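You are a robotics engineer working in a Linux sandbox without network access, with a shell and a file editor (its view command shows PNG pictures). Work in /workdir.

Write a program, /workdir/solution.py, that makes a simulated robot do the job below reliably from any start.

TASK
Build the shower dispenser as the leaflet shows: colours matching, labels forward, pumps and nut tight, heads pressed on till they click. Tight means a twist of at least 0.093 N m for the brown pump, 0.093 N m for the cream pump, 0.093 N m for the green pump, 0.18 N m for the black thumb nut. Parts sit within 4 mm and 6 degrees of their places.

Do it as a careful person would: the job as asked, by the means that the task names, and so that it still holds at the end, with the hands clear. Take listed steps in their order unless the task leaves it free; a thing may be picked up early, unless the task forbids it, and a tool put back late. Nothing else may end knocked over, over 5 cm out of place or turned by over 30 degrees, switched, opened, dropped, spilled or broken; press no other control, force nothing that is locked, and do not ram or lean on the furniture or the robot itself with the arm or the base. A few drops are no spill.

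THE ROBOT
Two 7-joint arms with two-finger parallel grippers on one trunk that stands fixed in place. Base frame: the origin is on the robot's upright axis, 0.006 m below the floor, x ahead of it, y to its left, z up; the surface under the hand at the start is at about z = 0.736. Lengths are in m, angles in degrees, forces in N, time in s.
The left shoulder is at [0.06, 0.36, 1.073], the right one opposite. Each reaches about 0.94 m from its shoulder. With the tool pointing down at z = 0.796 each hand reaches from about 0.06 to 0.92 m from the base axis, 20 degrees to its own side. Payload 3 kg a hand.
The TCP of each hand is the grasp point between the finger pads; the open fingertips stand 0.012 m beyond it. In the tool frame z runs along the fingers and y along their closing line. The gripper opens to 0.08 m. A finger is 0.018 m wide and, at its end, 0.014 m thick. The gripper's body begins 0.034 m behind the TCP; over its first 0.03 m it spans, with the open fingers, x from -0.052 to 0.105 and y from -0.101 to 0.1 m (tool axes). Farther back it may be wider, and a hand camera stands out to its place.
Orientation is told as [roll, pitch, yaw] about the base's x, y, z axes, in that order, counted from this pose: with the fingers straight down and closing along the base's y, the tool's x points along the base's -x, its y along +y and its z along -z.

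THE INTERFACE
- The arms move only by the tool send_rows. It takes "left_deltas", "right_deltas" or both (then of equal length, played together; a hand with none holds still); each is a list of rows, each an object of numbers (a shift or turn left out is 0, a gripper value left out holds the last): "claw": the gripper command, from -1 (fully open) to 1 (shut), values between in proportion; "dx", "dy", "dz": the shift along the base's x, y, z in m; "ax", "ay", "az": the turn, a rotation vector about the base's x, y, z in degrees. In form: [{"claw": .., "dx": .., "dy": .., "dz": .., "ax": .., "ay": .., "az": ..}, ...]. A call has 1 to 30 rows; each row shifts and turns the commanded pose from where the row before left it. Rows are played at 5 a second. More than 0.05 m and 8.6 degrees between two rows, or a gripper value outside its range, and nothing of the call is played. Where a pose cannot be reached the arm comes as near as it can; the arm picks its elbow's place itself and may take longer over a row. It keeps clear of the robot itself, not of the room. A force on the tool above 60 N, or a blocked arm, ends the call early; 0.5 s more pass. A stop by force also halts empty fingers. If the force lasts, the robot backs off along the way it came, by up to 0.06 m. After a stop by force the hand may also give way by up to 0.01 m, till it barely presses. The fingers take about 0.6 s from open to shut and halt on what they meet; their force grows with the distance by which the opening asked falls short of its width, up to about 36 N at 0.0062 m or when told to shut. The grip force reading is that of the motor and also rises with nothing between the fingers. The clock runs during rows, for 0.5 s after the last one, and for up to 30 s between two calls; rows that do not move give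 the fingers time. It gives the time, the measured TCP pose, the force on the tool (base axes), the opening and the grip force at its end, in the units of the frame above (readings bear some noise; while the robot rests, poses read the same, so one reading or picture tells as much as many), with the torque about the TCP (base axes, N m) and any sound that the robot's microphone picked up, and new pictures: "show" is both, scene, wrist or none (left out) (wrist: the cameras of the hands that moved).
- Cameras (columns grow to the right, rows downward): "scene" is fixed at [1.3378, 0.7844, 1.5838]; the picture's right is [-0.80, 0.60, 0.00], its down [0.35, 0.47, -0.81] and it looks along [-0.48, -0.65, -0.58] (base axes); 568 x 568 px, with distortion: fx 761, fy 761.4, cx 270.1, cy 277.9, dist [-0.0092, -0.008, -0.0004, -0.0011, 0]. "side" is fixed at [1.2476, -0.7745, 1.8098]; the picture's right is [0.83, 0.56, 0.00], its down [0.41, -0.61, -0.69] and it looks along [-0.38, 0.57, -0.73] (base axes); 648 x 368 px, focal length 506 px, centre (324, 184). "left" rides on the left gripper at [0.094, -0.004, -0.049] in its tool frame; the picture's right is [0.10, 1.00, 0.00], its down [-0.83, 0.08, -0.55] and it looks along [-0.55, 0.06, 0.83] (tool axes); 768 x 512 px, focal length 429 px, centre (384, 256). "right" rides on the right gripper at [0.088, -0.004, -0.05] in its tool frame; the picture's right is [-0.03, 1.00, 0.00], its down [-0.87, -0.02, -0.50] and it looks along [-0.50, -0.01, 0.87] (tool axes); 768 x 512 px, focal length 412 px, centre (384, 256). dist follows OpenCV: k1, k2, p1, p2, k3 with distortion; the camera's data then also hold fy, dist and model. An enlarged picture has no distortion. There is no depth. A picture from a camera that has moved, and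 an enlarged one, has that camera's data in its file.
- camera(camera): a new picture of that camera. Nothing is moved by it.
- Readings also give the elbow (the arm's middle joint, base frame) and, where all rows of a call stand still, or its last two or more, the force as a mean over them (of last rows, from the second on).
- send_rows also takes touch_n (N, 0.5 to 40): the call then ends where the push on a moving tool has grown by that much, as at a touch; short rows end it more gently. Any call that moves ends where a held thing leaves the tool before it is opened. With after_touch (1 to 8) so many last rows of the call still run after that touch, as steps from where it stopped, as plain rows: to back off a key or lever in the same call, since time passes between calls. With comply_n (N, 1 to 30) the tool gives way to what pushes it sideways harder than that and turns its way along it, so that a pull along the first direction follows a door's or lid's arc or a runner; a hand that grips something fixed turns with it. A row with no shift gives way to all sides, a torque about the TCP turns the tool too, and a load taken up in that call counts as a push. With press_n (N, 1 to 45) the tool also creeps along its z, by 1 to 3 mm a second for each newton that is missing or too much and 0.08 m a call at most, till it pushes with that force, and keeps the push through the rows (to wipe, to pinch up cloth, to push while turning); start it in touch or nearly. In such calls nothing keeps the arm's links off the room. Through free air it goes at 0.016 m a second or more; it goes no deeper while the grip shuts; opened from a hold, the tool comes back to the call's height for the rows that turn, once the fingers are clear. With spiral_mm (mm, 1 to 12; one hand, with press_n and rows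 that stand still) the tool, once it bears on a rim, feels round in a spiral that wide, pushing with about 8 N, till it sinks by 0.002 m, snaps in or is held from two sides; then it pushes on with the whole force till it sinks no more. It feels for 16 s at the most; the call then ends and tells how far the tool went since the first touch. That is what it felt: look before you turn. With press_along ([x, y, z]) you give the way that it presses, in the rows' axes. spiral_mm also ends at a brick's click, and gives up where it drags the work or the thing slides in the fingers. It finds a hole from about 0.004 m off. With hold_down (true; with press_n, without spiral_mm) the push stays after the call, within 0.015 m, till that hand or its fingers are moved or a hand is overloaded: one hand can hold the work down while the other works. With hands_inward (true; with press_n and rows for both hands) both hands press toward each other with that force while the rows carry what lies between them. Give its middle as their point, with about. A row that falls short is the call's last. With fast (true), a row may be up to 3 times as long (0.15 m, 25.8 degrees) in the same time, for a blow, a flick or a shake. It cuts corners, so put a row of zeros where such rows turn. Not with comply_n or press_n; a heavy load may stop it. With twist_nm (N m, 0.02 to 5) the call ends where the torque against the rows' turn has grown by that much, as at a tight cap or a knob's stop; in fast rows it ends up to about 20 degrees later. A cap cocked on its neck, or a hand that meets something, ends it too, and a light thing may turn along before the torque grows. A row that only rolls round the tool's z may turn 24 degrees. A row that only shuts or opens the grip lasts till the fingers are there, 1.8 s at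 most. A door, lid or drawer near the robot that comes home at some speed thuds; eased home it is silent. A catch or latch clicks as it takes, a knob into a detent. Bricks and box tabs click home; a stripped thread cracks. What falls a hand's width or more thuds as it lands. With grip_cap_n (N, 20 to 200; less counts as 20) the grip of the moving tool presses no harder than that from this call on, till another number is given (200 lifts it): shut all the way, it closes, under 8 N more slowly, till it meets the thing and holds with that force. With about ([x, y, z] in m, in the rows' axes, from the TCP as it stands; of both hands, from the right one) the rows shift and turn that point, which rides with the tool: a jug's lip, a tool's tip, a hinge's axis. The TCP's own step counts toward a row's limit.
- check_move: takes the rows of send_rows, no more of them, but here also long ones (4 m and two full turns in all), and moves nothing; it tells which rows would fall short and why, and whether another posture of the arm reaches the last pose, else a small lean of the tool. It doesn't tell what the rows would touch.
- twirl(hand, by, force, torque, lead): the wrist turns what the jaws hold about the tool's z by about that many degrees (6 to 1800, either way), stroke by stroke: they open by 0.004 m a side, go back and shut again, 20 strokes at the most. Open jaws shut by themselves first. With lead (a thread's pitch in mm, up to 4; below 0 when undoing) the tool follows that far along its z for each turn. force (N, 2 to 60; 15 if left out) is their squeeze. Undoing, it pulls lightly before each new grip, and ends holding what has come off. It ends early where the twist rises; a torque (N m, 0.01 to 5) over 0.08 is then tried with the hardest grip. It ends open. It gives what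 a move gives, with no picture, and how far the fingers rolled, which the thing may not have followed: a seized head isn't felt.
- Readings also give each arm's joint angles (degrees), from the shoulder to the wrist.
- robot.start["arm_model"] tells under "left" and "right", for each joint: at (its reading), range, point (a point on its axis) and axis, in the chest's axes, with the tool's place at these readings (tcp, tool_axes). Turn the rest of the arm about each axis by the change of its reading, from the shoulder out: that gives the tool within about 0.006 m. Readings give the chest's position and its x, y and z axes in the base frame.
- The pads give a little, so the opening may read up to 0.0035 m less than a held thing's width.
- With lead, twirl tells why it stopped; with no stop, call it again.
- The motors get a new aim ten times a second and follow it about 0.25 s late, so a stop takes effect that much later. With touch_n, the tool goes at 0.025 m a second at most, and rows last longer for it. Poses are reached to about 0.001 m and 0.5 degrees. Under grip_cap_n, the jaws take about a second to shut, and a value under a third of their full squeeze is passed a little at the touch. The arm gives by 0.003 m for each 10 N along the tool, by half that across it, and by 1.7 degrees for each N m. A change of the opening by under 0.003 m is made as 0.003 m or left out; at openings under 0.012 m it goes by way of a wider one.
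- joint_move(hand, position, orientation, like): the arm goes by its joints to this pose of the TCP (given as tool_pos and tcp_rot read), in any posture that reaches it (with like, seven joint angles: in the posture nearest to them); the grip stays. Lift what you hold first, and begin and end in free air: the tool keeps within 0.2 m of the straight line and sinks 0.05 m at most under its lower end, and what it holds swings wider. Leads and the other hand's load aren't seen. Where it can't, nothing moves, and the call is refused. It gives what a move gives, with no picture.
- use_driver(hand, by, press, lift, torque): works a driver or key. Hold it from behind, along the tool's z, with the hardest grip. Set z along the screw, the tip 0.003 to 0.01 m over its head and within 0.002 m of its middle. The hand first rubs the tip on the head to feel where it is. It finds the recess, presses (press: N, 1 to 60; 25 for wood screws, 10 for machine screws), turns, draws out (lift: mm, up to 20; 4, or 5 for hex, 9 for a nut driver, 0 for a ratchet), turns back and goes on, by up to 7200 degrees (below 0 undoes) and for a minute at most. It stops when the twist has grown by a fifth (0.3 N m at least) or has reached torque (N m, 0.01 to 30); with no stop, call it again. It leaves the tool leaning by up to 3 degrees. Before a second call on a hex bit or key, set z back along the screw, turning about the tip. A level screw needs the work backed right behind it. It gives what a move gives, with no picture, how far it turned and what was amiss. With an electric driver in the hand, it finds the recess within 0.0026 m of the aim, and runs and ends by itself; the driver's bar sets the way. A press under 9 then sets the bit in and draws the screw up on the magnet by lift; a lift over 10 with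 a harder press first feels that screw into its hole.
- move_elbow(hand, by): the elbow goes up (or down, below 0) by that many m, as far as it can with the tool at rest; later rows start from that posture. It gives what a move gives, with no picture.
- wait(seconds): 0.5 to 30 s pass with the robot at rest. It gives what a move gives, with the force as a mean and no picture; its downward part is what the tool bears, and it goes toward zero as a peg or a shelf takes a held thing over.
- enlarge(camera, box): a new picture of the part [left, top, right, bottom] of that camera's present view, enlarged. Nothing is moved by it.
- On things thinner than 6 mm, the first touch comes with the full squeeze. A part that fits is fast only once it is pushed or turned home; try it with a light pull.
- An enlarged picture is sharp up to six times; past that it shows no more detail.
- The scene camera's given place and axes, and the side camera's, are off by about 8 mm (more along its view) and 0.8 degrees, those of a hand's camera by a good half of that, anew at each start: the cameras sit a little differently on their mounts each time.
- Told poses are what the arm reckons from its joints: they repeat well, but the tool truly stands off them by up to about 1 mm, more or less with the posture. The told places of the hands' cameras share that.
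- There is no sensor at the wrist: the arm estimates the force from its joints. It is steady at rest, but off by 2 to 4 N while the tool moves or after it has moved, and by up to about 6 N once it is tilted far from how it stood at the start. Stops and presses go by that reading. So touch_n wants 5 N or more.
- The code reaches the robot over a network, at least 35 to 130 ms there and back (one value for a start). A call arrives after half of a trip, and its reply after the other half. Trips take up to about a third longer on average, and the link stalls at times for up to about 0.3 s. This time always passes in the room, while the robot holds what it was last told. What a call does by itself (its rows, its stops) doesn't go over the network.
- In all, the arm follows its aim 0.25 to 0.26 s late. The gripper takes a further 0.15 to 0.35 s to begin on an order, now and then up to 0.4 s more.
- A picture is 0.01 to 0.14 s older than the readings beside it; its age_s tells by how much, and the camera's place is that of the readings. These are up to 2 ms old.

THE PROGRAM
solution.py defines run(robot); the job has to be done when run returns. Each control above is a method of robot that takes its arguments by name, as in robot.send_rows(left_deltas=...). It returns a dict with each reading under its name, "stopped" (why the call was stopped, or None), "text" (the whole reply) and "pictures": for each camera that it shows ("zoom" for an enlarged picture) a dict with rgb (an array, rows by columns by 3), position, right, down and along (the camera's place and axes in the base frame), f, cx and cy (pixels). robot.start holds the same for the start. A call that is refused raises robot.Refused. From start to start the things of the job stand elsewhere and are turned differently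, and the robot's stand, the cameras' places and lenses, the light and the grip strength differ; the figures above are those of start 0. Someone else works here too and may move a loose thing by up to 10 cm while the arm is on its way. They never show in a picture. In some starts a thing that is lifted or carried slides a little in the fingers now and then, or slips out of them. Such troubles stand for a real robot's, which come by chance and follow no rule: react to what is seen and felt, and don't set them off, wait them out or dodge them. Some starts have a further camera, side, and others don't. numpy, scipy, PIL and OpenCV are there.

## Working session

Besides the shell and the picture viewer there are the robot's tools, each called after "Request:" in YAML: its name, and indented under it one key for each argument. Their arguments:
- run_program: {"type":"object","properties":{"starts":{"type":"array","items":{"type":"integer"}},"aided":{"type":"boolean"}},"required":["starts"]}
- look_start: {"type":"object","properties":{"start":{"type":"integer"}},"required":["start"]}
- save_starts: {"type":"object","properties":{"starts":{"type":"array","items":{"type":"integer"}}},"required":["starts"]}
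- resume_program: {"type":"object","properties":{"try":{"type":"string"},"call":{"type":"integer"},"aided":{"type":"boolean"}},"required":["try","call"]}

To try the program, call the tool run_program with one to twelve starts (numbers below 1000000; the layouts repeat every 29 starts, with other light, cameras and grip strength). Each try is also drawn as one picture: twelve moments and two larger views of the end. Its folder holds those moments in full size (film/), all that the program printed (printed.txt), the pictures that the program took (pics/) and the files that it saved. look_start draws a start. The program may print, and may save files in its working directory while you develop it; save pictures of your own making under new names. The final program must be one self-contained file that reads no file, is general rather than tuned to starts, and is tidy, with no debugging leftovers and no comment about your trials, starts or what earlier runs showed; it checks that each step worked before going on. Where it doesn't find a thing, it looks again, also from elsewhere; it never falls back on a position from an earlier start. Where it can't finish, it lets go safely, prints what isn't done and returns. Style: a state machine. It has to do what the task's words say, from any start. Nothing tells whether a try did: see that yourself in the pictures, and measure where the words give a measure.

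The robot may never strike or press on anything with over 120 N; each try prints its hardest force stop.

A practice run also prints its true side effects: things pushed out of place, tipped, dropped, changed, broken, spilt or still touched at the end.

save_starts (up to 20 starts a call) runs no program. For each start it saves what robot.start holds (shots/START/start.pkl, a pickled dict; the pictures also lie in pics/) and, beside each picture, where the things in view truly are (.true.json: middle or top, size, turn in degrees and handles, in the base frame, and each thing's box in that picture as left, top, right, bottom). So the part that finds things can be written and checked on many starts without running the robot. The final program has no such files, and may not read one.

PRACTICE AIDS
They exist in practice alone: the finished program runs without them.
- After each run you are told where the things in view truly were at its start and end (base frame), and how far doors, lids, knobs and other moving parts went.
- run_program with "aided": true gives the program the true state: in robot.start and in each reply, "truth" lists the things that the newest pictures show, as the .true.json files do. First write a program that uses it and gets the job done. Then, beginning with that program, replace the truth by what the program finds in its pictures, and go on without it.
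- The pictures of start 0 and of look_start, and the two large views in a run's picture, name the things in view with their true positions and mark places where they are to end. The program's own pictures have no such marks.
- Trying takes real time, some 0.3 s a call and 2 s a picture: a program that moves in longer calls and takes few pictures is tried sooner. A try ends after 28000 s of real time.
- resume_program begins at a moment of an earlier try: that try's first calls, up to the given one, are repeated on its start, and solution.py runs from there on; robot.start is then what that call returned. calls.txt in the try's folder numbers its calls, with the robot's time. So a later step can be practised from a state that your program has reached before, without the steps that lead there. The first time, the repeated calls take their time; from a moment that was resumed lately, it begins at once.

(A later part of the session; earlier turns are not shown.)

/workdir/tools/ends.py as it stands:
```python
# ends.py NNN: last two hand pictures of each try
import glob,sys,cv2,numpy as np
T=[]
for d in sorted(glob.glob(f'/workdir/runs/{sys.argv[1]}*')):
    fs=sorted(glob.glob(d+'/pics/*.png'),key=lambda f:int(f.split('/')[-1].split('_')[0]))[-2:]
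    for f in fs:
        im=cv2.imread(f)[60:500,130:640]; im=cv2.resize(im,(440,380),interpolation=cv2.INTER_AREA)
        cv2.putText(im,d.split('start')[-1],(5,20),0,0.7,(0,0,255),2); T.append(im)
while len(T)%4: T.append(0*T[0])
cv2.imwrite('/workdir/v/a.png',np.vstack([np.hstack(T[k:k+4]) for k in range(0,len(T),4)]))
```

Request:
run_program:
  starts: [5024,5025,5026,5027,5028,5029,5038,5041]

```text
start 5024: the program ran to its end; ended at 1786 s after 847 calls; force stops 0; side effects: none; picture: runs/074_start5024/film.png
truly, at the start (base frame, m): brown dispenser bottle middle [0.608, -0.099, 0.775], turned -77.0 degrees; cream dispenser bottle middle [0.718, -0.485, 0.767], turned 111.0 degrees; green dispenser bottle middle [0.719, -0.326, 0.775], turned 97.0 degrees; lock plate middle [0.881, -0.173, 0.737], turned 72.0 degrees; brown pump middle [0.506, 0.152, 0.734], turned 53.0 degrees; cream pump middle [0.7, -0.223, 0.743], turned -93.0 degrees; green pump middle [0.64, 0.208, 0.743], turned -72.0 degrees; black thumb nut middle [0.826, 0.135, 0.737], turned -83.0 degrees; brown pump head middle [0.724, 0.214, 0.739], turned 178.0 degrees; cream pump head middle [0.823, 0.023, 0.739], turned -63.0 degrees; green pump head middle [0.673, 0.086, 0.739], turned -166.0 degrees; shower dispenser leaflet middle [0.471, -0.159, 0.849], turned 101.0 degrees; dispenser holder middle [0.71, -0.079, 0.789], turned 101.0 degrees; dispenser work board middle [0.739, -0.074, 0.76], turned 101.0 degrees
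truly, at the end (base frame, m): brown dispenser bottle middle [0.732, -0.138, 0.782], turned 99.0 degrees; cream dispenser bottle middle [0.72, -0.077, 0.782], turned 99.0 degrees; green dispenser bottle middle [0.709, -0.017, 0.782], turned 100.0 degrees; lock plate middle [0.703, -0.079, 0.842], turned 101.0 degrees; brown pump middle [0.732, -0.138, 0.805], turned 78.0 degrees; cream pump middle [0.72, -0.077, 0.805], turned 169.0 degrees; green pump middle [0.709, -0.017, 0.805], turned 90.0 degrees; black thumb nut middle [0.674, -0.086, 0.844], turned 158.0 degrees; brown pump head middle [0.745, -0.136, 0.86], turned 100.0 degrees; cream pump head middle [0.733, -0.075, 0.86], turned 100.0 degrees; green pump head middle [0.722, -0.014, 0.86], turned 101.0 degrees
The dispenser is built.

start 5025: the program ran to its end; ended at 1661 s after 755 calls; force stops 0; side effects: none; picture: runs/074_start5025/film.png
truly, at the start (base frame, m): brown dispenser bottle middle [0.767, 0.29, 0.779], turned 114.0 degrees; cream dispenser bottle middle [0.788, -0.044, 0.779], turned 45.0 degrees; green dispenser bottle middle [0.725, 0.208, 0.779], turned 55.0 degrees; lock plate middle [0.6, 0.263, 0.739], turned 91.0 degrees; brown pump middle [0.568, -0.064, 0.746], turned -69.0 degrees; cream pump middle [0.622, -0.189, 0.746], turned 59.0 degrees; green pump middle [0.595, -0.325, 0.746], turned -24.0 degrees; black thumb nut middle [0.533, -0.219, 0.739], turned -1.0 degrees; brown pump head middle [0.785, -0.123, 0.74], turned 95.0 degrees; cream pump head middle [0.656, -0.3, 0.74], turned 105.0 degrees; green pump head middle [0.76, -0.321, 0.74], turned 124.0 degrees; dispenser holder middle [0.685, -0.036, 0.794], turned -94.0 degrees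; dispenser work board middle [0.653, -0.033, 0.763], turned -94.0 degrees; blue pyjama top middle [0.764, 0.518, 0.757], its own corners (two of the hem, then the upper outer ends) [[0.763, 0.439, 0.727], [0.76, 0.511, 0.727], [0.866, 0.56, 0.727], [0.684, 0.469, 0.727]], the middle of its top edge [0.793, 0.6, 0.731], 21% lying open; pyjama basket middle [0.773, 0.514, 0.763], turned -4.0 degrees; shower dispenser leaflet middle [0.954, -0.022, 0.851], turned -94.0 degrees
truly, at the end (base frame, m): brown dispenser bottle middle [0.679, 0.032, 0.787], turned -94.0 degrees; cream dispenser bottle middle [0.674, -0.034, 0.787], turned -94.0 degrees; green dispenser bottle middle [0.669, -0.099, 0.787], turned -95.0 degrees; lock plate middle [0.692, -0.037, 0.85], turned -95.0 degrees; brown pump middle [0.679, 0.032, 0.812], turned 119.0 degrees; cream pump middle [0.674, -0.034, 0.812], turned -159.0 degrees; green pump middle [0.669, -0.099, 0.812], turned -17.0 degrees; black thumb nut middle [0.723, -0.038, 0.853], turned 30.0 degrees; brown pump head middle [0.665, 0.033, 0.869], turned -94.0 degrees; cream pump head middle [0.66, -0.033, 0.869], turned -94.0 degrees; green pump head middle [0.655, -0.098, 0.869], turned -94.0 degrees
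Trouble: the black nut does not go into its place
The dispenser is built.

start 5026: the program ran to its end; ended at 1801 s after 793 calls; force stops 0; side effects: none; picture: runs/074_start5026/film.png
truly, at the start (base frame, m): brown dispenser bottle middle [0.644, -0.394, 0.792], turned 63.0 degrees; cream dispenser bottle middle [0.639, -0.518, 0.792], turned 25.0 degrees; green dispenser bottle middle [0.601, -0.33, 0.792], turned -76.0 degrees; lock plate middle [0.783, -0.483, 0.753], turned -15.0 degrees; brown pump middle [0.748, 0.073, 0.761], turned 154.0 degrees; cream pump middle [0.66, 0.007, 0.761], turned 171.0 degrees; green pump middle [0.629, 0.136, 0.805], turned 87.0 degrees; black thumb nut middle [0.81, 0.084, 0.753], turned -103.0 degrees; brown pump head middle [0.851, -0.12, 0.747], turned -73.0 degrees; cream pump head middle [0.563, 0.146, 0.754], turned 128.0 degrees; green pump head middle [0.732, 0.011, 0.755], turned -86.0 degrees; shower dispenser leaflet middle [0.427, -0.172, 0.879], turned 91.0 degrees; dispenser holder middle [0.675, -0.169, 0.807], turned 89.0 degrees; dispenser work board middle [0.706, -0.17, 0.776], turned 89.0 degrees
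truly, at the end (base frame, m): brown dispenser bottle middle [0.675, -0.232, 0.8], turned 83.0 degrees; cream dispenser bottle middle [0.68, -0.169, 0.8], turned 84.0 degrees; green dispenser bottle middle [0.685, -0.106, 0.8], turned 85.0 degrees; lock plate middle [0.662, -0.166, 0.861], turned 85.0 degrees; brown pump middle [0.675, -0.232, 0.823], turned -119.0 degrees; cream pump middle [0.68, -0.169, 0.823], turned -149.0 degrees; green pump middle [0.685, -0.106, 0.823], turned 59.0 degrees; black thumb nut middle [0.633, -0.165, 0.863], turned -92.0 degrees; brown pump head middle [0.688, -0.233, 0.879], turned 85.0 degrees; cream pump head middle [0.694, -0.17, 0.879], turned 86.0 degrees; green pump head middle [0.699, -0.107, 0.879], turned 85.0 degrees
Trouble: the black nut slipped out of the fingers
The dispenser is built.

start 5027: the program ran to its end; ended at 1915 s after 843 calls; force stops 0; side effects: none; picture: runs/074_start5027/film.png
truly, at the start (base frame, m): brown dispenser bottle middle [0.561, -0.22, 0.783], turned -92.0 degrees; cream dispenser bottle middle [0.613, -0.454, 0.778], turned 10.0 degrees; green dispenser bottle middle [0.583, -0.338, 0.783], turned 20.0 degrees; lock plate middle [0.813, -0.2, 0.743], turned 114.0 degrees; brown pump middle [0.592, 0.17, 0.749], turned -27.0 degrees; cream pump middle [0.601, 0.024, 0.749], turned -5.0 degrees; green pump middle [0.782, -0.006, 0.749], turned -109.0 degrees; black thumb nut middle [0.795, 0.184, 0.743], turned -71.0 degrees; brown pump head middle [0.732, 0.213, 0.745], turned -141.0 degrees; cream pump head middle [0.855, 0.036, 0.746], turned -92.0 degrees; green pump head middle [0.695, 0.083, 0.745], turned 171.0 degrees; dispenser holder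 middle [0.665, -0.067, 0.798], turned 84.0 degrees; shower dispenser leaflet middle [0.406, 0.02, 0.858], turned 87.0 degrees; dispenser work board middle [0.696, -0.07, 0.767], turned 84.0 degrees
truly, at the end (base frame, m): brown dispenser bottle middle [0.668, -0.132, 0.791], turned 84.0 degrees; cream dispenser bottle middle [0.676, -0.069, 0.791], turned 83.0 degrees; green dispenser bottle middle [0.682, -0.005, 0.791], turned 83.0 degrees; lock plate middle [0.657, -0.067, 0.853], turned 84.0 degrees; brown pump middle [0.668, -0.132, 0.815], turned -80.0 degrees; cream pump middle [0.676, -0.069, 0.815], turned 54.0 degrees; green pump middle [0.682, -0.005, 0.815], turned 114.0 degrees; black thumb nut middle [0.627, -0.063, 0.855], turned -171.0 degrees; brown pump head middle [0.682, -0.134, 0.872], turned 84.0 degrees; cream pump head middle [0.69, -0.07, 0.872], turned 84.0 degrees; green pump head middle [0.696, -0.006, 0.872], turned 84.0 degrees
Trouble: the black nut is not where it was
The dispenser is built.

start 5028: the program ran to its end; ended at 1959 s after 889 calls; force stops 0; side effects: none; picture: runs/074_start5028/film.png
truly, at the start (base frame, m): brown dispenser bottle middle [0.659, -0.3, 0.789], turned 130.0 degrees; cream dispenser bottle middle [0.719, -0.385, 0.789], turned 54.0 degrees; green dispenser bottle middle [0.655, -0.226, 0.789], turned 33.0 degrees; lock plate middle [0.836, -0.317, 0.749], turned 85.0 degrees; brown pump middle [0.862, 0.019, 0.755], turned -121.0 degrees; cream pump middle [0.591, -0.152, 0.748], turned 175.0 degrees; green pump middle [0.67, 0.18, 0.755], turned 147.0 degrees; black thumb nut middle [0.81, 0.205, 0.749], turned 177.0 degrees; brown pump head middle [0.56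, 0.073, 0.751], turned -102.0 degrees; cream pump head middle [0.519, 0.196, 0.751], turned -35.0 degrees; green pump head middle [0.648, 0.253, 0.751], turned 57.0 degrees; shower dispenser leaflet middle [0.434, -0.099, 0.859], turned 101.0 degrees; dispenser holder middle [0.686, -0.051, 0.804], turned 101.0 degrees; dispenser work board middle [0.718, -0.045, 0.773], turned 101.0 degrees
truly, at the end (base frame, m): brown dispenser bottle middle [0.71, -0.114, 0.797], turned 101.0 degrees; cream dispenser bottle middle [0.697, -0.048, 0.797], turned 101.0 degrees; green dispenser bottle middle [0.685, 0.016, 0.797], turned 99.0 degrees; lock plate middle [0.68, -0.052, 0.86], turned 100.0 degrees; brown pump middle [0.71, -0.114, 0.822], turned 134.0 degrees; cream pump middle [0.697, -0.048, 0.822], turned -37.0 degrees; green pump middle [0.685, 0.016, 0.822], turned 179.0 degrees; black thumb nut middle [0.649, -0.058, 0.863], turned 78.0 degrees; brown pump head middle [0.723, -0.111, 0.879], turned 100.0 degrees; cream pump head middle [0.711, -0.046, 0.879], turned 101.0 degrees; green pump head middle [0.699, 0.019, 0.879], turned 100.0 degrees
Trouble: the green head is not where it was
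Trouble: the green head has slid in the fingers
The dispenser is built.

start 5029: the program ran to its end; ended at 1854 s after 837 calls; force stops 0; side effects: none; picture: runs/074_start5029/film.png
truly, at the start (base frame, m): brown dispenser bottle middle [0.611, -0.245, 0.786], turned -169.0 degrees; cream dispenser bottle middle [0.646, -0.37, 0.786], turned 146.0 degrees; green dispenser bottle middle [0.644, -0.186, 0.786], turned -104.0 degrees; lock plate middle [0.802, -0.061, 0.749], turned -76.0 degrees; brown pump middle [0.792, 0.101, 0.756], turned -20.0 degrees; cream pump middle [0.54, -0.034, 0.755], turned -72.0 degrees; green pump middle [0.687, 0.243, 0.756], turned -111.0 degrees; black thumb nut middle [0.83, 0.172, 0.748], turned -154.0 degrees; brown pump head middle [0.713, 0.138, 0.75], turned 172.0 degrees; cream pump head middle [0.591, 0.185, 0.75], turned -22.0 degrees; green pump head middle [0.727, 0.263, 0.75], turned -107.0 degrees; shower dispenser leaflet middle [0.412, -0.01, 0.859], turned 85.0 degrees; dispenser holder middle [0.67, -0.033, 0.8], turned 85.0 degrees; dispenser work board middle [0.7, -0.035, 0.771], turned 85.0 degrees
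truly, at the end (base frame, m): brown dispenser bottle middle [0.678, -0.092, 0.794], turned 84.0 degrees; cream dispenser bottle middle [0.683, -0.03, 0.794], turned 86.0 degrees; green dispenser bottle middle [0.688, 0.029, 0.794], turned 86.0 degrees; lock plate middle [0.665, -0.03, 0.853], turned 86.0 degrees; brown pump middle [0.678, -0.092, 0.817], turned 89.0 degrees; cream pump middle [0.683, -0.03, 0.817], turned -138.0 degrees; green pump middle [0.688, 0.029, 0.817], turned -50.0 degrees; black thumb nut middle [0.636, -0.028, 0.855], turned -10.0 degrees; brown pump head middle [0.691, -0.093, 0.871], turned 85.0 degrees; cream pump head middle [0.696, -0.031, 0.871], turned 86.0 degrees; green pump head middle [0.701, 0.028, 0.871], turned 86.0 degrees
Trouble: the cream pump does not go into its place
Trouble: there is no clear way to set the cream pump down
The cream pump seems to stick to a finger; stripping it off.
The dispenser is built.

start 5038: the program ran to its end; ended at 2211 s after 1039 calls; force stops 0; side effects: none; picture: runs/074_start5038/film.png
truly, at the start (base frame, m): brown dispenser bottle middle [0.573, -0.379, 0.781], turned 133.0 degrees; cream dispenser bottle middle [0.629, -0.575, 0.775], turned 80.0 degrees; green dispenser bottle middle [0.598, -0.308, 0.781], turned -144.0 degrees; lock plate middle [0.793, -0.416, 0.741], turned 97.0 degrees; brown pump middle [0.753, 0.056, 0.747], turned -38.0 degrees; cream pump middle [0.573, 0.027, 0.738], turned -176.0 degrees; green pump middle [0.598, 0.105, 0.738], turned 174.0 degrees; black thumb nut middle [0.856, -0.027, 0.74], turned -38.0 degrees; brown pump head middle [0.798, 0.142, 0.742], turned 22.0 degrees; cream pump head middle [0.569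, -0.214, 0.742], turned -62.0 degrees; green pump head middle [0.84, -0.107, 0.742], turned 51.0 degrees; shower dispenser leaflet middle [0.421, -0.129, 0.863], turned 77.0 degrees; dispenser holder middle [0.679, -0.173, 0.796], turned 77.0 degrees; dispenser work board middle [0.709, -0.18, 0.765], turned 77.0 degrees
truly, at the end (base frame, m): brown dispenser bottle middle [0.677, -0.239, 0.789], turned 76.0 degrees; cream dispenser bottle middle [0.691, -0.175, 0.789], turned 75.0 degrees; green dispenser bottle middle [0.706, -0.112, 0.789], turned 75.0 degrees; lock plate middle [0.673, -0.171, 0.852], turned 76.0 degrees; brown pump middle [0.677, -0.239, 0.813], turned -173.0 degrees; cream pump middle [0.691, -0.175, 0.813], turned -179.0 degrees; green pump middle [0.706, -0.112, 0.813], turned -32.0 degrees; black thumb nut middle [0.643, -0.164, 0.854], turned 176.0 degrees; brown pump head middle [0.69, -0.242, 0.871], turned 77.0 degrees; cream pump head middle [0.704, -0.179, 0.871], turned 76.0 degrees; green pump head middle [0.72, -0.115, 0.871], turned 77.0 degrees
Trouble: the fingers did not get the cream pump
Trouble: the brown pump has slid in the fingers
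Trouble: the black nut does not go into its place
The dispenser is built.

start 5041: the program ran to its end; ended at 1933 s after 822 calls; force stops 0; side effects: none; picture: runs/074_start5041/film.png
truly, at the start (base frame, m): brown dispenser bottle middle [0.727, -0.141, 0.789], turned 110.0 degrees; cream dispenser bottle middle [0.826, -0.279, 0.781], turned 2.0 degrees; green dispenser bottle middle [0.67, -0.094, 0.789], turned -124.0 degrees; lock plate middle [0.85, -0.121, 0.752], turned -161.0 degrees; brown pump middle [0.738, 0.262, 0.759], turned 79.0 degrees; cream pump middle [0.627, 0.004, 0.75], turned 7.0 degrees; green pump middle [0.542, 0.342, 0.759], turned -158.0 degrees; black thumb nut middle [0.76, 0.381, 0.751], turned -100.0 degrees; brown pump head middle [0.621, 0.085, 0.753], turned -104.0 degrees; cream pump head middle [0.687, 0.371, 0.753], turned -39.0 degrees; green pump head middle [0.829, 0.22, 0.753], turned -148.0 degrees; shower dispenser leaflet middle [0.465, 0.029, 0.862], turned 104.0 degrees; dispenser holder middle [0.717, 0.09, 0.803], turned 104.0 degrees; dispenser work board middle [0.746, 0.097, 0.774], turned 104.0 degrees; blue pyjama top middle [0.808, -0.462, 0.772], its own corners (two of the hem, then the upper outer ends) [[0.785, -0.386, 0.741], [0.81, -0.454, 0.741], [0.724, -0.533, 0.741], [0.87, -0.391, 0.741]], the middle of its top edge [0.805, -0.549, 0.745], 21% lying open
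truly, at the end (base frame, m): brown dispenser bottle middle [0.742, 0.031, 0.797], turned 103.0 degrees; cream dispenser bottle middle [0.729, 0.091, 0.797], turned 102.0 degrees; green dispenser bottle middle [0.715, 0.151, 0.797], turned 103.0 degrees; lock plate middle [0.71, 0.087, 0.855], turned 102.0 degrees; brown pump middle [0.742, 0.031, 0.819], turned -71.0 degrees; cream pump middle [0.729, 0.091, 0.819], turned -66.0 degrees; green pump middle [0.715, 0.151, 0.819], turned -66.0 degrees; black thumb nut middle [0.683, 0.081, 0.858], turned 117.0 degrees; brown pump head middle [0.755, 0.034, 0.873], turned 103.0 degrees; cream pump head middle [0.741, 0.094, 0.873], turned 102.0 degrees; green pump head middle [0.728, 0.154, 0.873], turned 104.0 degrees
The dispenser is built.
```

```bash
cd /workdir && cmp solution.py final_v5.py && echo "solution = v5" && python tools/ends.py 074 && python -c "
import cv2
cv2.imwrite('v/a.png',cv2.resize(cv2.imread('v/a.png'),None,fx=.85,fy=.85,interpolation=cv2.INTER_AREA))"
```

```text
solution = v5
```

View /workdir/v/a.png

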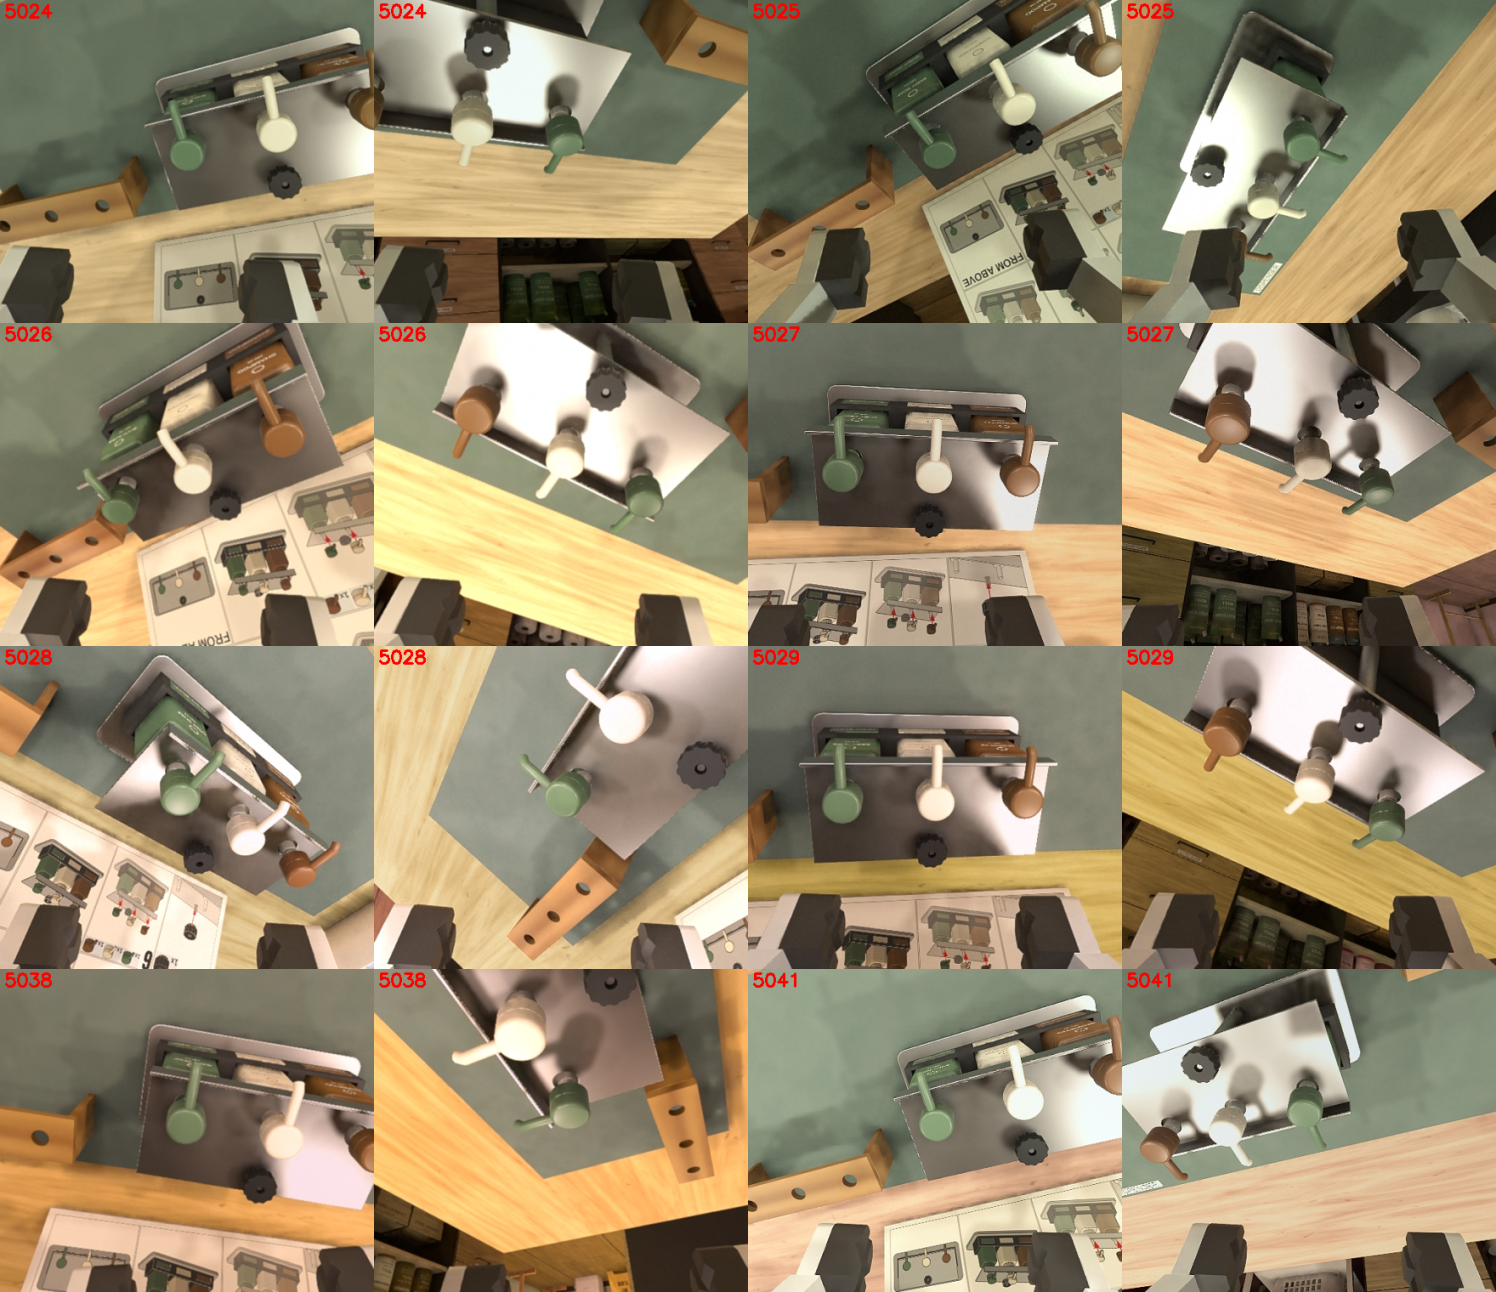

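Request:
save_starts:
  starts: [5029]

```text
shots/5029: start.pkl, pics/000_scene.true.json, pics/000_right.true.json, pics/000_left.true.json, pics/000_side.true.json
```

Request:
run_program:
  starts: [5030,5031,5032,5033,5034,5035]

```text
start 5030: the program ran to its end; ended at 1707 s after 773 calls; force stops 0; side effects: none; picture: runs/076_start5030/film.png
truly, at the start (base frame, m): brown dispenser bottle middle [0.636, -0.302, 0.793], turned 46.0 degrees; cream dispenser bottle middle [0.496, -0.431, 0.785], turned -159.0 degrees; green dispenser bottle middle [0.71, -0.311, 0.793], turned 23.0 degrees; lock plate middle [0.89, -0.199, 0.753], turned -55.0 degrees; brown pump middle [0.769, 0.157, 0.763], turned -97.0 degrees; cream pump middle [0.579, 0.12, 0.753], turned -170.0 degrees; green pump middle [0.643, 0.221, 0.763], turned 24.0 degrees; black thumb nut middle [0.863, 0.142, 0.755], turned 117.0 degrees; brown pump head middle [0.802, 0.017, 0.757], turned 79.0 degrees; cream pump head middle [0.791, 0.217, 0.757], turned 117.0 degrees; green pump head middle [0.585, -0.083, 0.749], turned 151.0 degrees; shower dispenser leaflet middle [0.429, -0.062, 0.871], turned 83.0 degrees; dispenser holder middle [0.702, -0.088, 0.807], turned 83.0 degrees; dispenser work board middle [0.731, -0.091, 0.778], turned 83.0 degrees; blue pyjama top middle [0.595, -0.637, 0.775], its own corners (two of the hem, then the upper outer ends) [[0.6, -0.558, 0.745], [0.6, -0.631, 0.745], [0.492, -0.674, 0.744], [0.678, -0.592, 0.744]], the middle of its top edge [0.562, -0.718, 0.748], 21% lying open
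truly, at the end (base frame, m): brown dispenser bottle middle [0.71, -0.15, 0.8], turned 84.0 degrees; cream dispenser bottle middle [0.716, -0.09, 0.8], turned 84.0 degrees; green dispenser bottle middle [0.723, -0.027, 0.8], turned 84.0 degrees; lock plate middle [0.699, -0.088, 0.859], turned 83.0 degrees; brown pump middle [0.71, -0.15, 0.823], turned -99.0 degrees; cream pump middle [0.716, -0.09, 0.823], turned -131.0 degrees; green pump middle [0.723, -0.027, 0.823], turned 48.0 degrees; black thumb nut middle [0.67, -0.084, 0.863], turned 159.0 degrees; brown pump head middle [0.723, -0.152, 0.877], turned 84.0 degrees; cream pump head middle [0.729, -0.091, 0.877], turned 84.0 degrees; green pump head middle [0.736, -0.029, 0.877], turned 85.0 degrees
The dispenser is built.

start 5031: the program ran to its end; ended at 2032 s after 870 calls; force stops 0; side effects: none; picture: runs/076_start5031/film.png
truly, at the start (base frame, m): brown dispenser bottle middle [0.619, -0.179, 0.778], turned -100.0 degrees; cream dispenser bottle middle [0.564, -0.349, 0.778], turned -104.0 degrees; green dispenser bottle middle [0.581, -0.243, 0.778], turned 163.0 degrees; lock plate middle [0.878, -0.053, 0.737], turned -62.0 degrees; brown pump middle [0.658, 0.246, 0.791], turned -122.0 degrees; cream pump middle [0.732, 0.171, 0.746], turned 83.0 degrees; green pump middle [0.574, 0.26, 0.735], turned -157.0 degrees; black thumb nut middle [0.858, 0.295, 0.738], turned 139.0 degrees; brown pump head middle [0.857, 0.094, 0.74], turned 70.0 degrees; cream pump head middle [0.733, 0.294, 0.74], turned -57.0 degrees; green pump head middle [0.614, 0.199, 0.74], turned 7.0 degrees; dispenser holder middle [0.69, -0.008, 0.793], turned 85.0 degrees; shower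 dispenser leaflet middle [0.433, -0.029, 0.849], turned 83.0 degrees; dispenser work board middle [0.722, -0.01, 0.762], turned 85.0 degrees
truly, at the end (base frame, m): brown dispenser bottle middle [0.697, -0.074, 0.786], turned 84.0 degrees; cream dispenser bottle middle [0.702, -0.009, 0.786], turned 84.0 degrees; green dispenser bottle middle [0.708, 0.056, 0.786], turned 84.0 degrees; lock plate middle [0.683, -0.006, 0.848], turned 85.0 degrees; brown pump middle [0.697, -0.074, 0.81], turned -80.0 degrees; cream pump middle [0.702, -0.009, 0.81], turned 143.0 degrees; green pump middle [0.708, 0.056, 0.81], turned 72.0 degrees; black thumb nut middle [0.654, -0.005, 0.851], turned 29.0 degrees; brown pump head middle [0.711, -0.075, 0.867], turned 85.0 degrees; cream pump head middle [0.716, -0.01, 0.867], turned 84.0 degrees; green pump head middle [0.722, 0.054, 0.867], turned 85.0 degrees
Trouble: the fingers did not get the cream head
Trouble: the brown head slipped out of the fingers
The dispenser is built.

start 5032: the program ran to its end; ended at 1822 s after 823 calls; force stops 0; side effects: none; picture: runs/076_start5032/film.png
truly, at the start (base frame, m): brown dispenser bottle middle [0.481, -0.346, 0.749], turned -1.0 degrees; cream dispenser bottle middle [0.622, -0.45, 0.769], turned 3.0 degrees; green dispenser bottle middle [0.557, -0.138, 0.781], turned -102.0 degrees; lock plate middle [0.828, -0.222, 0.743], turned 157.0 degrees; brown pump middle [0.621, 0.181, 0.748], turned -63.0 degrees; cream pump middle [0.511, 0.109, 0.74], turned 136.0 degrees; green pump middle [0.584, 0.235, 0.793], turned -85.0 degrees; black thumb nut middle [0.793, 0.176, 0.742], turned 151.0 degrees; brown pump head middle [0.792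, 0.085, 0.744], turned 130.0 degrees; cream pump head middle [0.756, -0.035, 0.744], turned -41.0 degrees; green pump head middle [0.659, 0.093, 0.744], turned 151.0 degrees; dispenser holder middle [0.649, -0.064, 0.795], turned 93.0 degrees; shower dispenser leaflet middle [0.37, 0.004, 0.854], turned 94.0 degrees; dispenser work board middle [0.679, -0.062, 0.765], turned 93.0 degrees
truly, at the end (base frame, m): brown dispenser bottle middle [0.664, -0.128, 0.789], turned 92.0 degrees; cream dispenser bottle middle [0.661, -0.065, 0.789], turned 91.0 degrees; green dispenser bottle middle [0.659, -0.002, 0.789], turned 93.0 degrees; lock plate middle [0.643, -0.067, 0.849], turned 91.0 degrees; brown pump middle [0.664, -0.128, 0.812], turned -84.0 degrees; cream pump middle [0.661, -0.065, 0.812], turned 165.0 degrees; green pump middle [0.659, -0.002, 0.812], turned -1.0 degrees; black thumb nut middle [0.614, -0.067, 0.851], turned -120.0 degrees; brown pump head middle [0.677, -0.127, 0.867], turned 93.0 degrees; cream pump head middle [0.674, -0.064, 0.867], turned 93.0 degrees; green pump head middle [0.673, -0.002, 0.867], turned 93.0 degrees
Trouble: the steel plate slipped out of the fingers
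Trouble: the brown head is not where it was
The dispenser is built.

start 5033: the program ran to its end; ended at 1900 s after 920 calls; force stops 0; side effects: none; picture: runs/076_start5033/film.png
truly, at the start (base frame, m): brown dispenser bottle middle [0.537, -0.483, 0.786], turned -93.0 degrees; cream dispenser bottle middle [0.398, -0.45, 0.777], turned 59.0 degrees; green dispenser bottle middle [0.505, -0.417, 0.786], turned -91.0 degrees; lock plate middle [0.678, -0.446, 0.748], turned 77.0 degrees; brown pump middle [0.82, -0.166, 0.747], turned 25.0 degrees; cream pump middle [0.556, -0.127, 0.754], turned 18.0 degrees; green pump middle [0.554, 0.127, 0.746], turned -57.0 degrees; black thumb nut middle [0.874, -0.078, 0.74], turned 139.0 degrees; brown pump head middle [0.554, 0.016, 0.743], turned -28.0 degrees; cream pump head middle [0.661, -0.081, 0.75], turned 120.0 degrees; green pump head middle [0.679, 0.02, 0.75], turned 147.0 degrees; shower dispenser leaflet middle [0.371, -0.173, 0.861], turned 80.0 degrees; dispenser holder middle [0.63, -0.231, 0.8], turned 79.0 degrees; dispenser work board middle [0.659, -0.237, 0.771], turned 79.0 degrees
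truly, at the end (base frame, m): brown dispenser bottle middle [0.627, -0.293, 0.793], turned 78.0 degrees; cream dispenser bottle middle [0.64, -0.234, 0.793], turned 78.0 degrees; green dispenser bottle middle [0.652, -0.175, 0.793], turned 78.0 degrees; lock plate middle [0.624, -0.23, 0.852], turned 77.0 degrees; brown pump middle [0.627, -0.293, 0.816], turned -110.0 degrees; cream pump middle [0.64, -0.234, 0.816], turned -2.0 degrees; green pump middle [0.653, -0.175, 0.816], turned -101.0 degrees; black thumb nut middle [0.595, -0.225, 0.854], turned -13.0 degrees; brown pump head middle [0.64, -0.296, 0.869], turned 78.0 degrees; cream pump head middle [0.653, -0.236, 0.869], turned 78.0 degrees; green pump head middle [0.665, -0.178, 0.869], turned 78.0 degrees
Trouble: the black nut does not go into its place
The dispenser is built.

start 5034: the program ran to its end; ended at 2016 s after 892 calls; force stops 0; side effects: none; picture: runs/076_start5034/film.png
truly, at the start (base frame, m): brown dispenser bottle middle [0.554, -0.374, 0.789], turned 127.0 degrees; cream dispenser bottle middle [0.392, -0.439, 0.78], turned 22.0 degrees; green dispenser bottle middle [0.798, -0.174, 0.789], turned 109.0 degrees; lock plate middle [0.794, -0.364, 0.75], turned 58.0 degrees; brown pump middle [0.763, 0.104, 0.757], turned 19.0 degrees; cream pump middle [0.634, -0.012, 0.802], turned 33.0 degrees; green pump middle [0.572, 0.041, 0.757], turned 135.0 degrees; black thumb nut middle [0.852, 0.093, 0.75], turned 148.0 degrees; brown pump head middle [0.578, -0.032, 0.752], turned -119.0 degrees; cream pump head middle [0.771, -0.096, 0.752], turned -98.0 degrees; green pump head middle [0.731, 0.024, 0.752], turned -110.0 degrees; shower dispenser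 leaflet middle [0.405, -0.151, 0.87], turned 85.0 degrees; dispenser holder middle [0.673, -0.198, 0.804], turned 86.0 degrees; dispenser work board middle [0.704, -0.2, 0.773], turned 86.0 degrees
truly, at the end (base frame, m): brown dispenser bottle middle [0.679, -0.263, 0.797], turned 85.0 degrees; cream dispenser bottle middle [0.683, -0.2, 0.797], turned 86.0 degrees; green dispenser bottle middle [0.687, -0.136, 0.797], turned 86.0 degrees; lock plate middle [0.666, -0.198, 0.858], turned 86.0 degrees; brown pump middle [0.679, -0.263, 0.82], turned 148.0 degrees; cream pump middle [0.683, -0.2, 0.82], turned -87.0 degrees; green pump middle [0.687, -0.136, 0.82], turned 33.0 degrees; black thumb nut middle [0.636, -0.196, 0.86], turned 13.0 degrees; brown pump head middle [0.693, -0.264, 0.876], turned 86.0 degrees; cream pump head middle [0.696, -0.201, 0.876], turned 86.0 degrees; green pump head middle [0.701, -0.137, 0.876], turned 86.0 degrees
Trouble: the brown bottle slipped out of the fingers
Trouble: the brown pump does not go into its place
Trouble: the fingers did not get the green pump
Trouble: the green head slipped out of the fingers
The dispenser is built.

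start 5035: the program ran to its end; ended at 1080 s after 455 calls; force stops 0; side effects: none; picture: runs/076_start5035/film.png
truly, at the start (base frame, m): brown dispenser bottle middle [0.601, -0.202, 0.779], turned 17.0 degrees; cream dispenser bottle middle [0.62, -0.328, 0.779], turned 54.0 degrees; green dispenser bottle middle [0.583, -0.092, 0.779], turned 32.0 degrees; lock plate middle [0.807, -0.244, 0.738], turned -15.0 degrees; brown pump middle [0.882, 0.114, 0.735], turned -36.0 degrees; cream pump middle [0.585, 0.006, 0.746], turned 152.0 degrees; green pump middle [0.644, 0.268, 0.746], turned 172.0 degrees; black thumb nut middle [0.789, 0.328, 0.738], turned -46.0 degrees; brown pump head middle [0.721, 0.325, 0.74], turned 25.0 degrees; cream pump head middle [0.71, 0.218, 0.74], turned 112.0 degrees; green pump head middle [0.791, 0.049, 0.74], turned 26.0 degrees; shower dispenser leaflet middle [0.418, -0.033, 0.85], turned 97.0 degrees; dispenser holder middle [0.68, 0.024, 0.794], turned 94.0 degrees; dispenser work board middle [0.712, 0.027, 0.762], turned 94.0 degrees; blue pyjama top middle [0.682, -0.535, 0.757], its own corners (two of the hem, then the upper outer ends) [[0.672, -0.457, 0.726], [0.685, -0.528, 0.726], [0.588, -0.591, 0.726], [0.755, -0.475, 0.726]], the middle of its top edge [0.665, -0.621, 0.73], 21% lying open; pyjama basket middle [0.673, -0.533, 0.765], turned -176.0 degrees
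truly, at the end (base frame, m): brown dispenser bottle middle [0.698, -0.041, 0.787], turned 94.0 degrees; cream dispenser bottle middle [0.693, 0.025, 0.787], turned 93.0 degrees; green dispenser bottle middle [0.688, 0.091, 0.787], turned 93.0 degrees; lock plate middle [0.807, -0.244, 0.738], turned -15.0 degrees; brown pump middle [0.969, -0.024, 0.735], turned 125.0 degrees; cream pump middle [0.693, 0.025, 0.811], turned 131.0 degrees; green pump middle [0.688, 0.091, 0.811], turned 129.0 degrees; black thumb nut middle [0.789, 0.328, 0.738], turned -46.0 degrees; brown pump head middle [0.721, 0.325, 0.74], turned 25.0 degrees; cream pump head middle [0.71, 0.218, 0.74], turned 112.0 degrees; green pump head middle [0.774, 0.265, 0.74], turned 30.0 degrees
Trouble: the fingers did not get the brown pump
Trouble: the fingers did not get the brown pump
Trouble: there is no clear way to move the brown pump
Trouble: there is no clear way to move the brown pump
Trouble: there is no clear way to move the brown pump
Not done: steel plate, brown pump, black nut, brown head, cream head, green head
```

```bash
cd /workdir && python tools/ends.py 076 && python -c "
import cv2
cv2.imwrite('v/b.png',cv2.resize(cv2.imread('v/a.png'),None,fx=.8,fy=.8,interpolation=cv2.INTER_AREA))"; python - <<'EOF'
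import glob,json,cv2,numpy as np
d='/workdir/runs/076_start5035'
files=sorted((f for f in glob.glob(d+'/pics/*.png') if not f.split('/')[-1].startswith('000_')),key=lambda f:int(f.split('/')[-1].split('_')[0]))
L=[l.split() for l in open(d+'/calls.txt')]
calls=[l[0] for l in L if l[3]=='camera']
print(' '.join(l[0] if l[3]=='camera' else l[3][0] for l in L[355:]))
I=[]
for c,f in list(zip(calls,files))[-20:]:
    im=cv2.resize(cv2.imread(f),(360,240),interpolation=cv2.INTER_AREA); cv2.putText(im,c,(5,22),0,.7,(0,0,255),2); I.append(im)
cv2.imwrite('/workdir/v/a.png',np.vstack([np.hstack(I[k:k+4]) for k in range(0,20,4)]))
EOF
```

```text
j j 358 s s s s 363 s j j j j s 370 s t s s s s s s s s s s s 384 s j 387 j 389 j j 392 j j 395 s j s 399 s s s s j 405 j j j 409 j j s 413 s s s s j 419 j j 422 j 424 j j j j j j j j 433 j 435 j j j j j j 442 j 444 j j j j j j 451 j j j j
```

View /workdir/v/a.png

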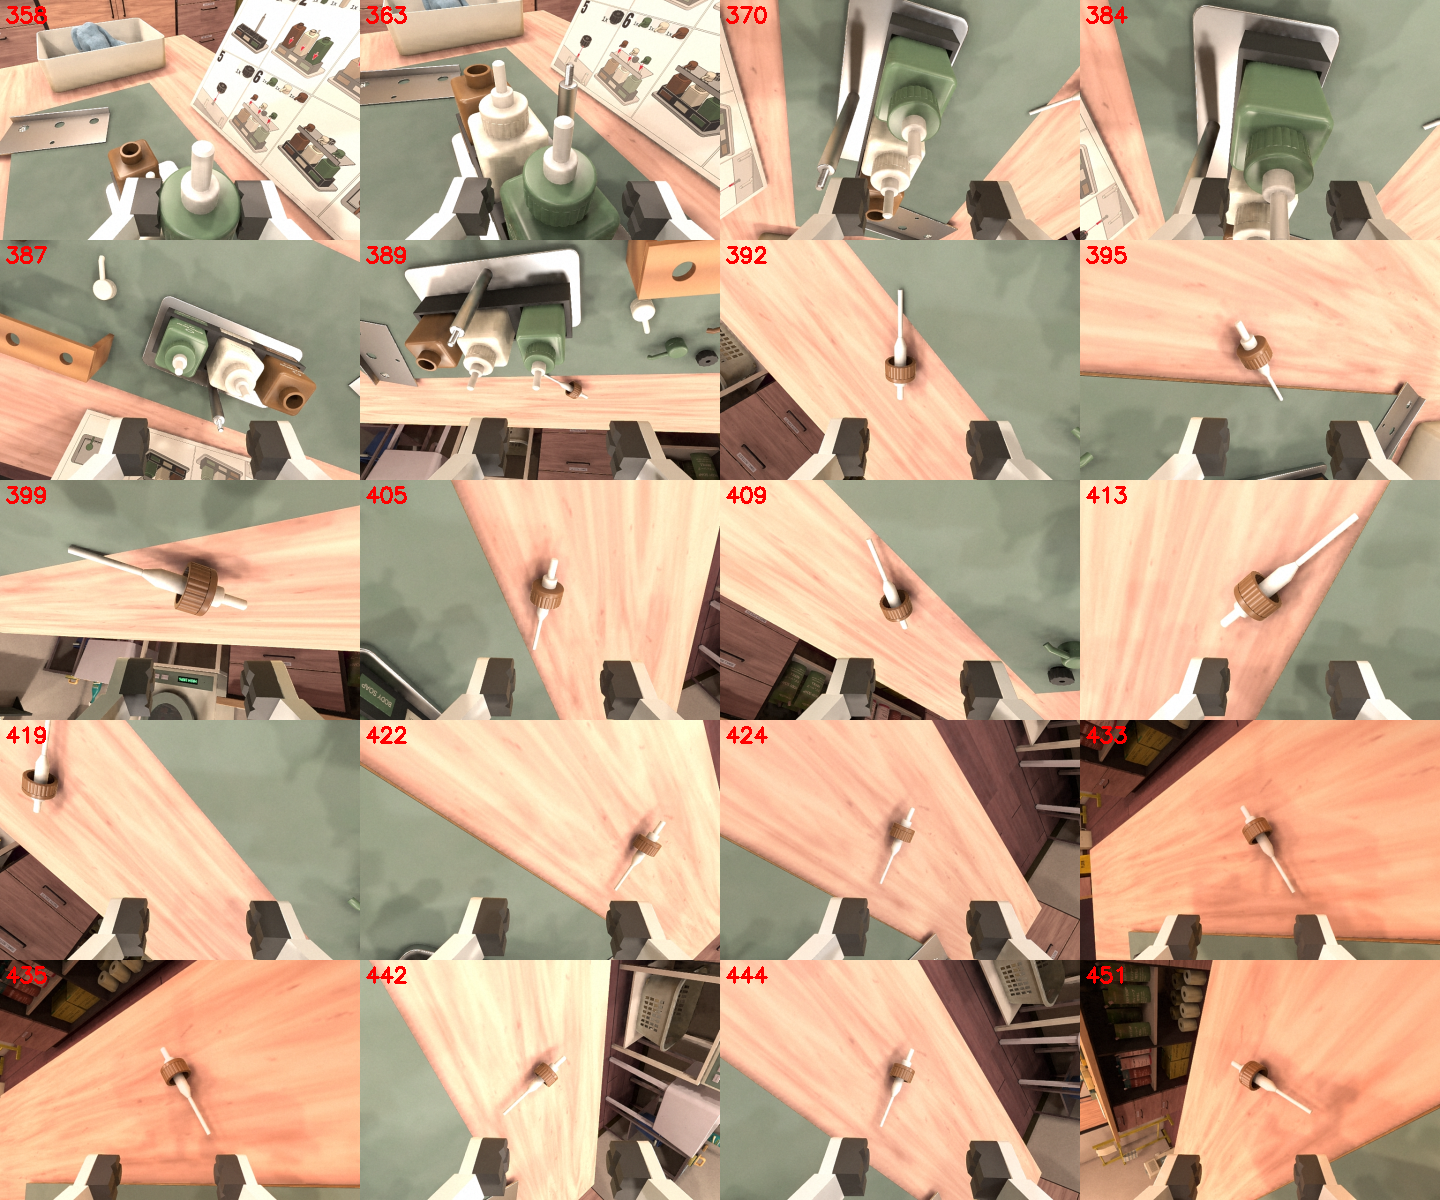

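View /workdir/v/b.png

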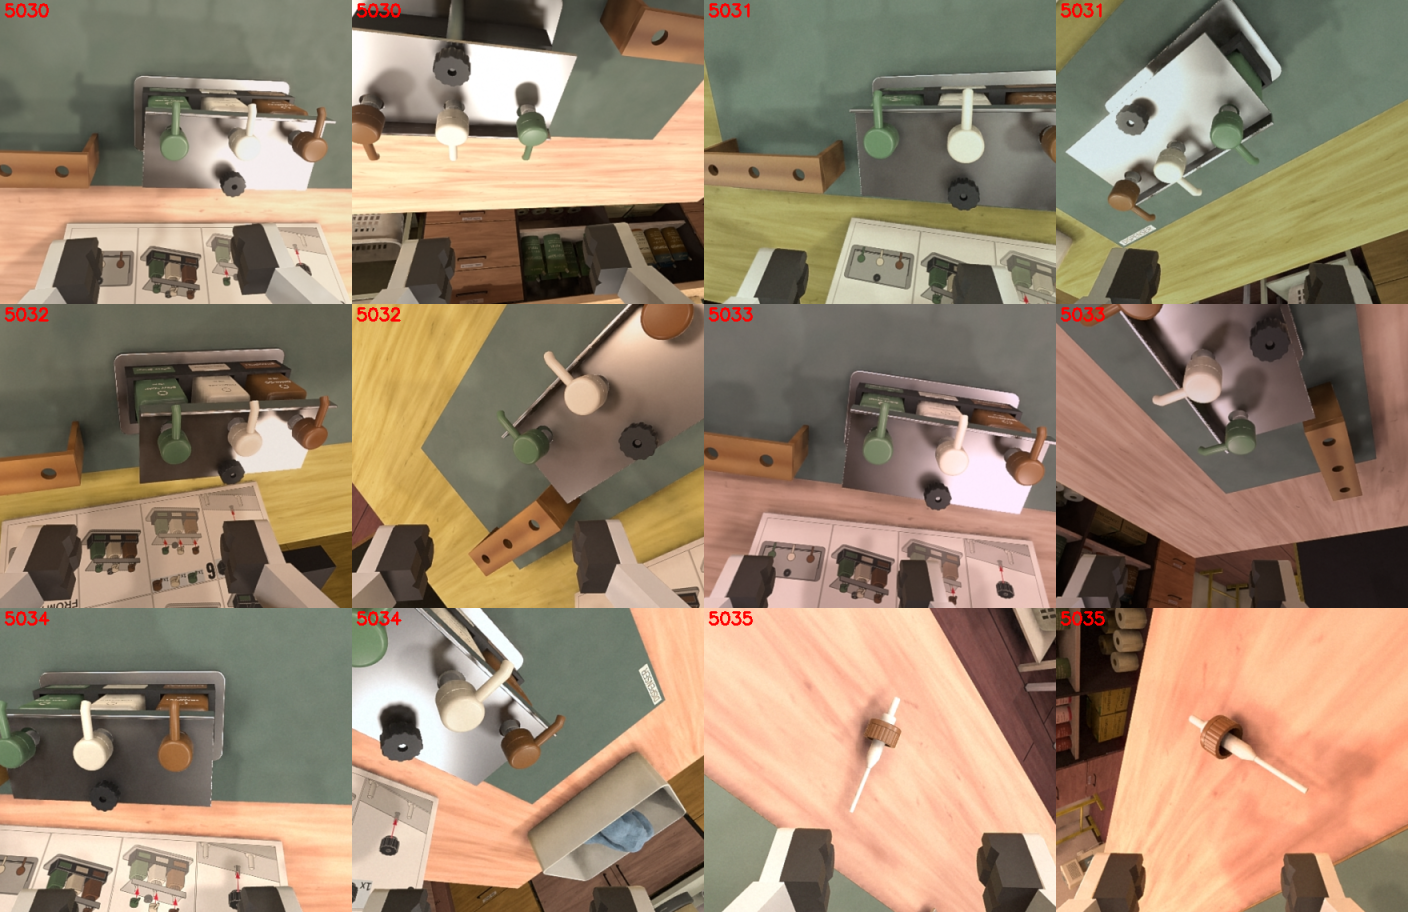

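```bash
cd /workdir && cmp solution.py final_v5.py && echo "solution.py is the tried version"; grep -nE "open\(|pickle|truth|imwrite|/workdir|TODO|start 5|runs/" solution.py; grep -nE "^(import|from) " solution.py; grep -n "print(" solution.py; cat runs/074_*/printed.txt runs/076_*/printed.txt | sed -E 's/(brown|cream|green|black|steel) (pump|head|bottle|nut|plate)/X/g' | sort | uniq -c | sort -rn
```

```text
solution.py is the tried version
6:import copy
7:import itertools
8:import re
9:import warnings
10:from dataclasses import dataclass, replace
11:from functools import cache, cached_property
13:import cv2
14:import numpy as np
15:from scipy import ndimage, special
16:from scipy.spatial import ConvexHull, cKDTree
17:from scipy.spatial.transform import Rotation
2446:                print(f"Trouble: {trouble}")
2764:            print(f"The {self.part.name} seems to stick to a finger; stripping it off.")
2853:            print("Nothing is done: the holder was not found.")
2855:            print("Not done:", ", ".join(pending))
2857:            print("The dispenser is built.")
     13 The dispenser is built.
      5 Trouble: the fingers did not get the X
      5 Trouble: the X slipped out of the fingers
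      5 Trouble: the X does not go into its place
      3 Trouble: there is no clear way to move the X
      3 Trouble: the X is not where it was
      2 Trouble: the X has slid in the fingers
      1 Trouble: there is no clear way to set the X down
      1 The X seems to stick to a finger; stripping it off.
      1 Not done: X, X, X, X, X, X
```

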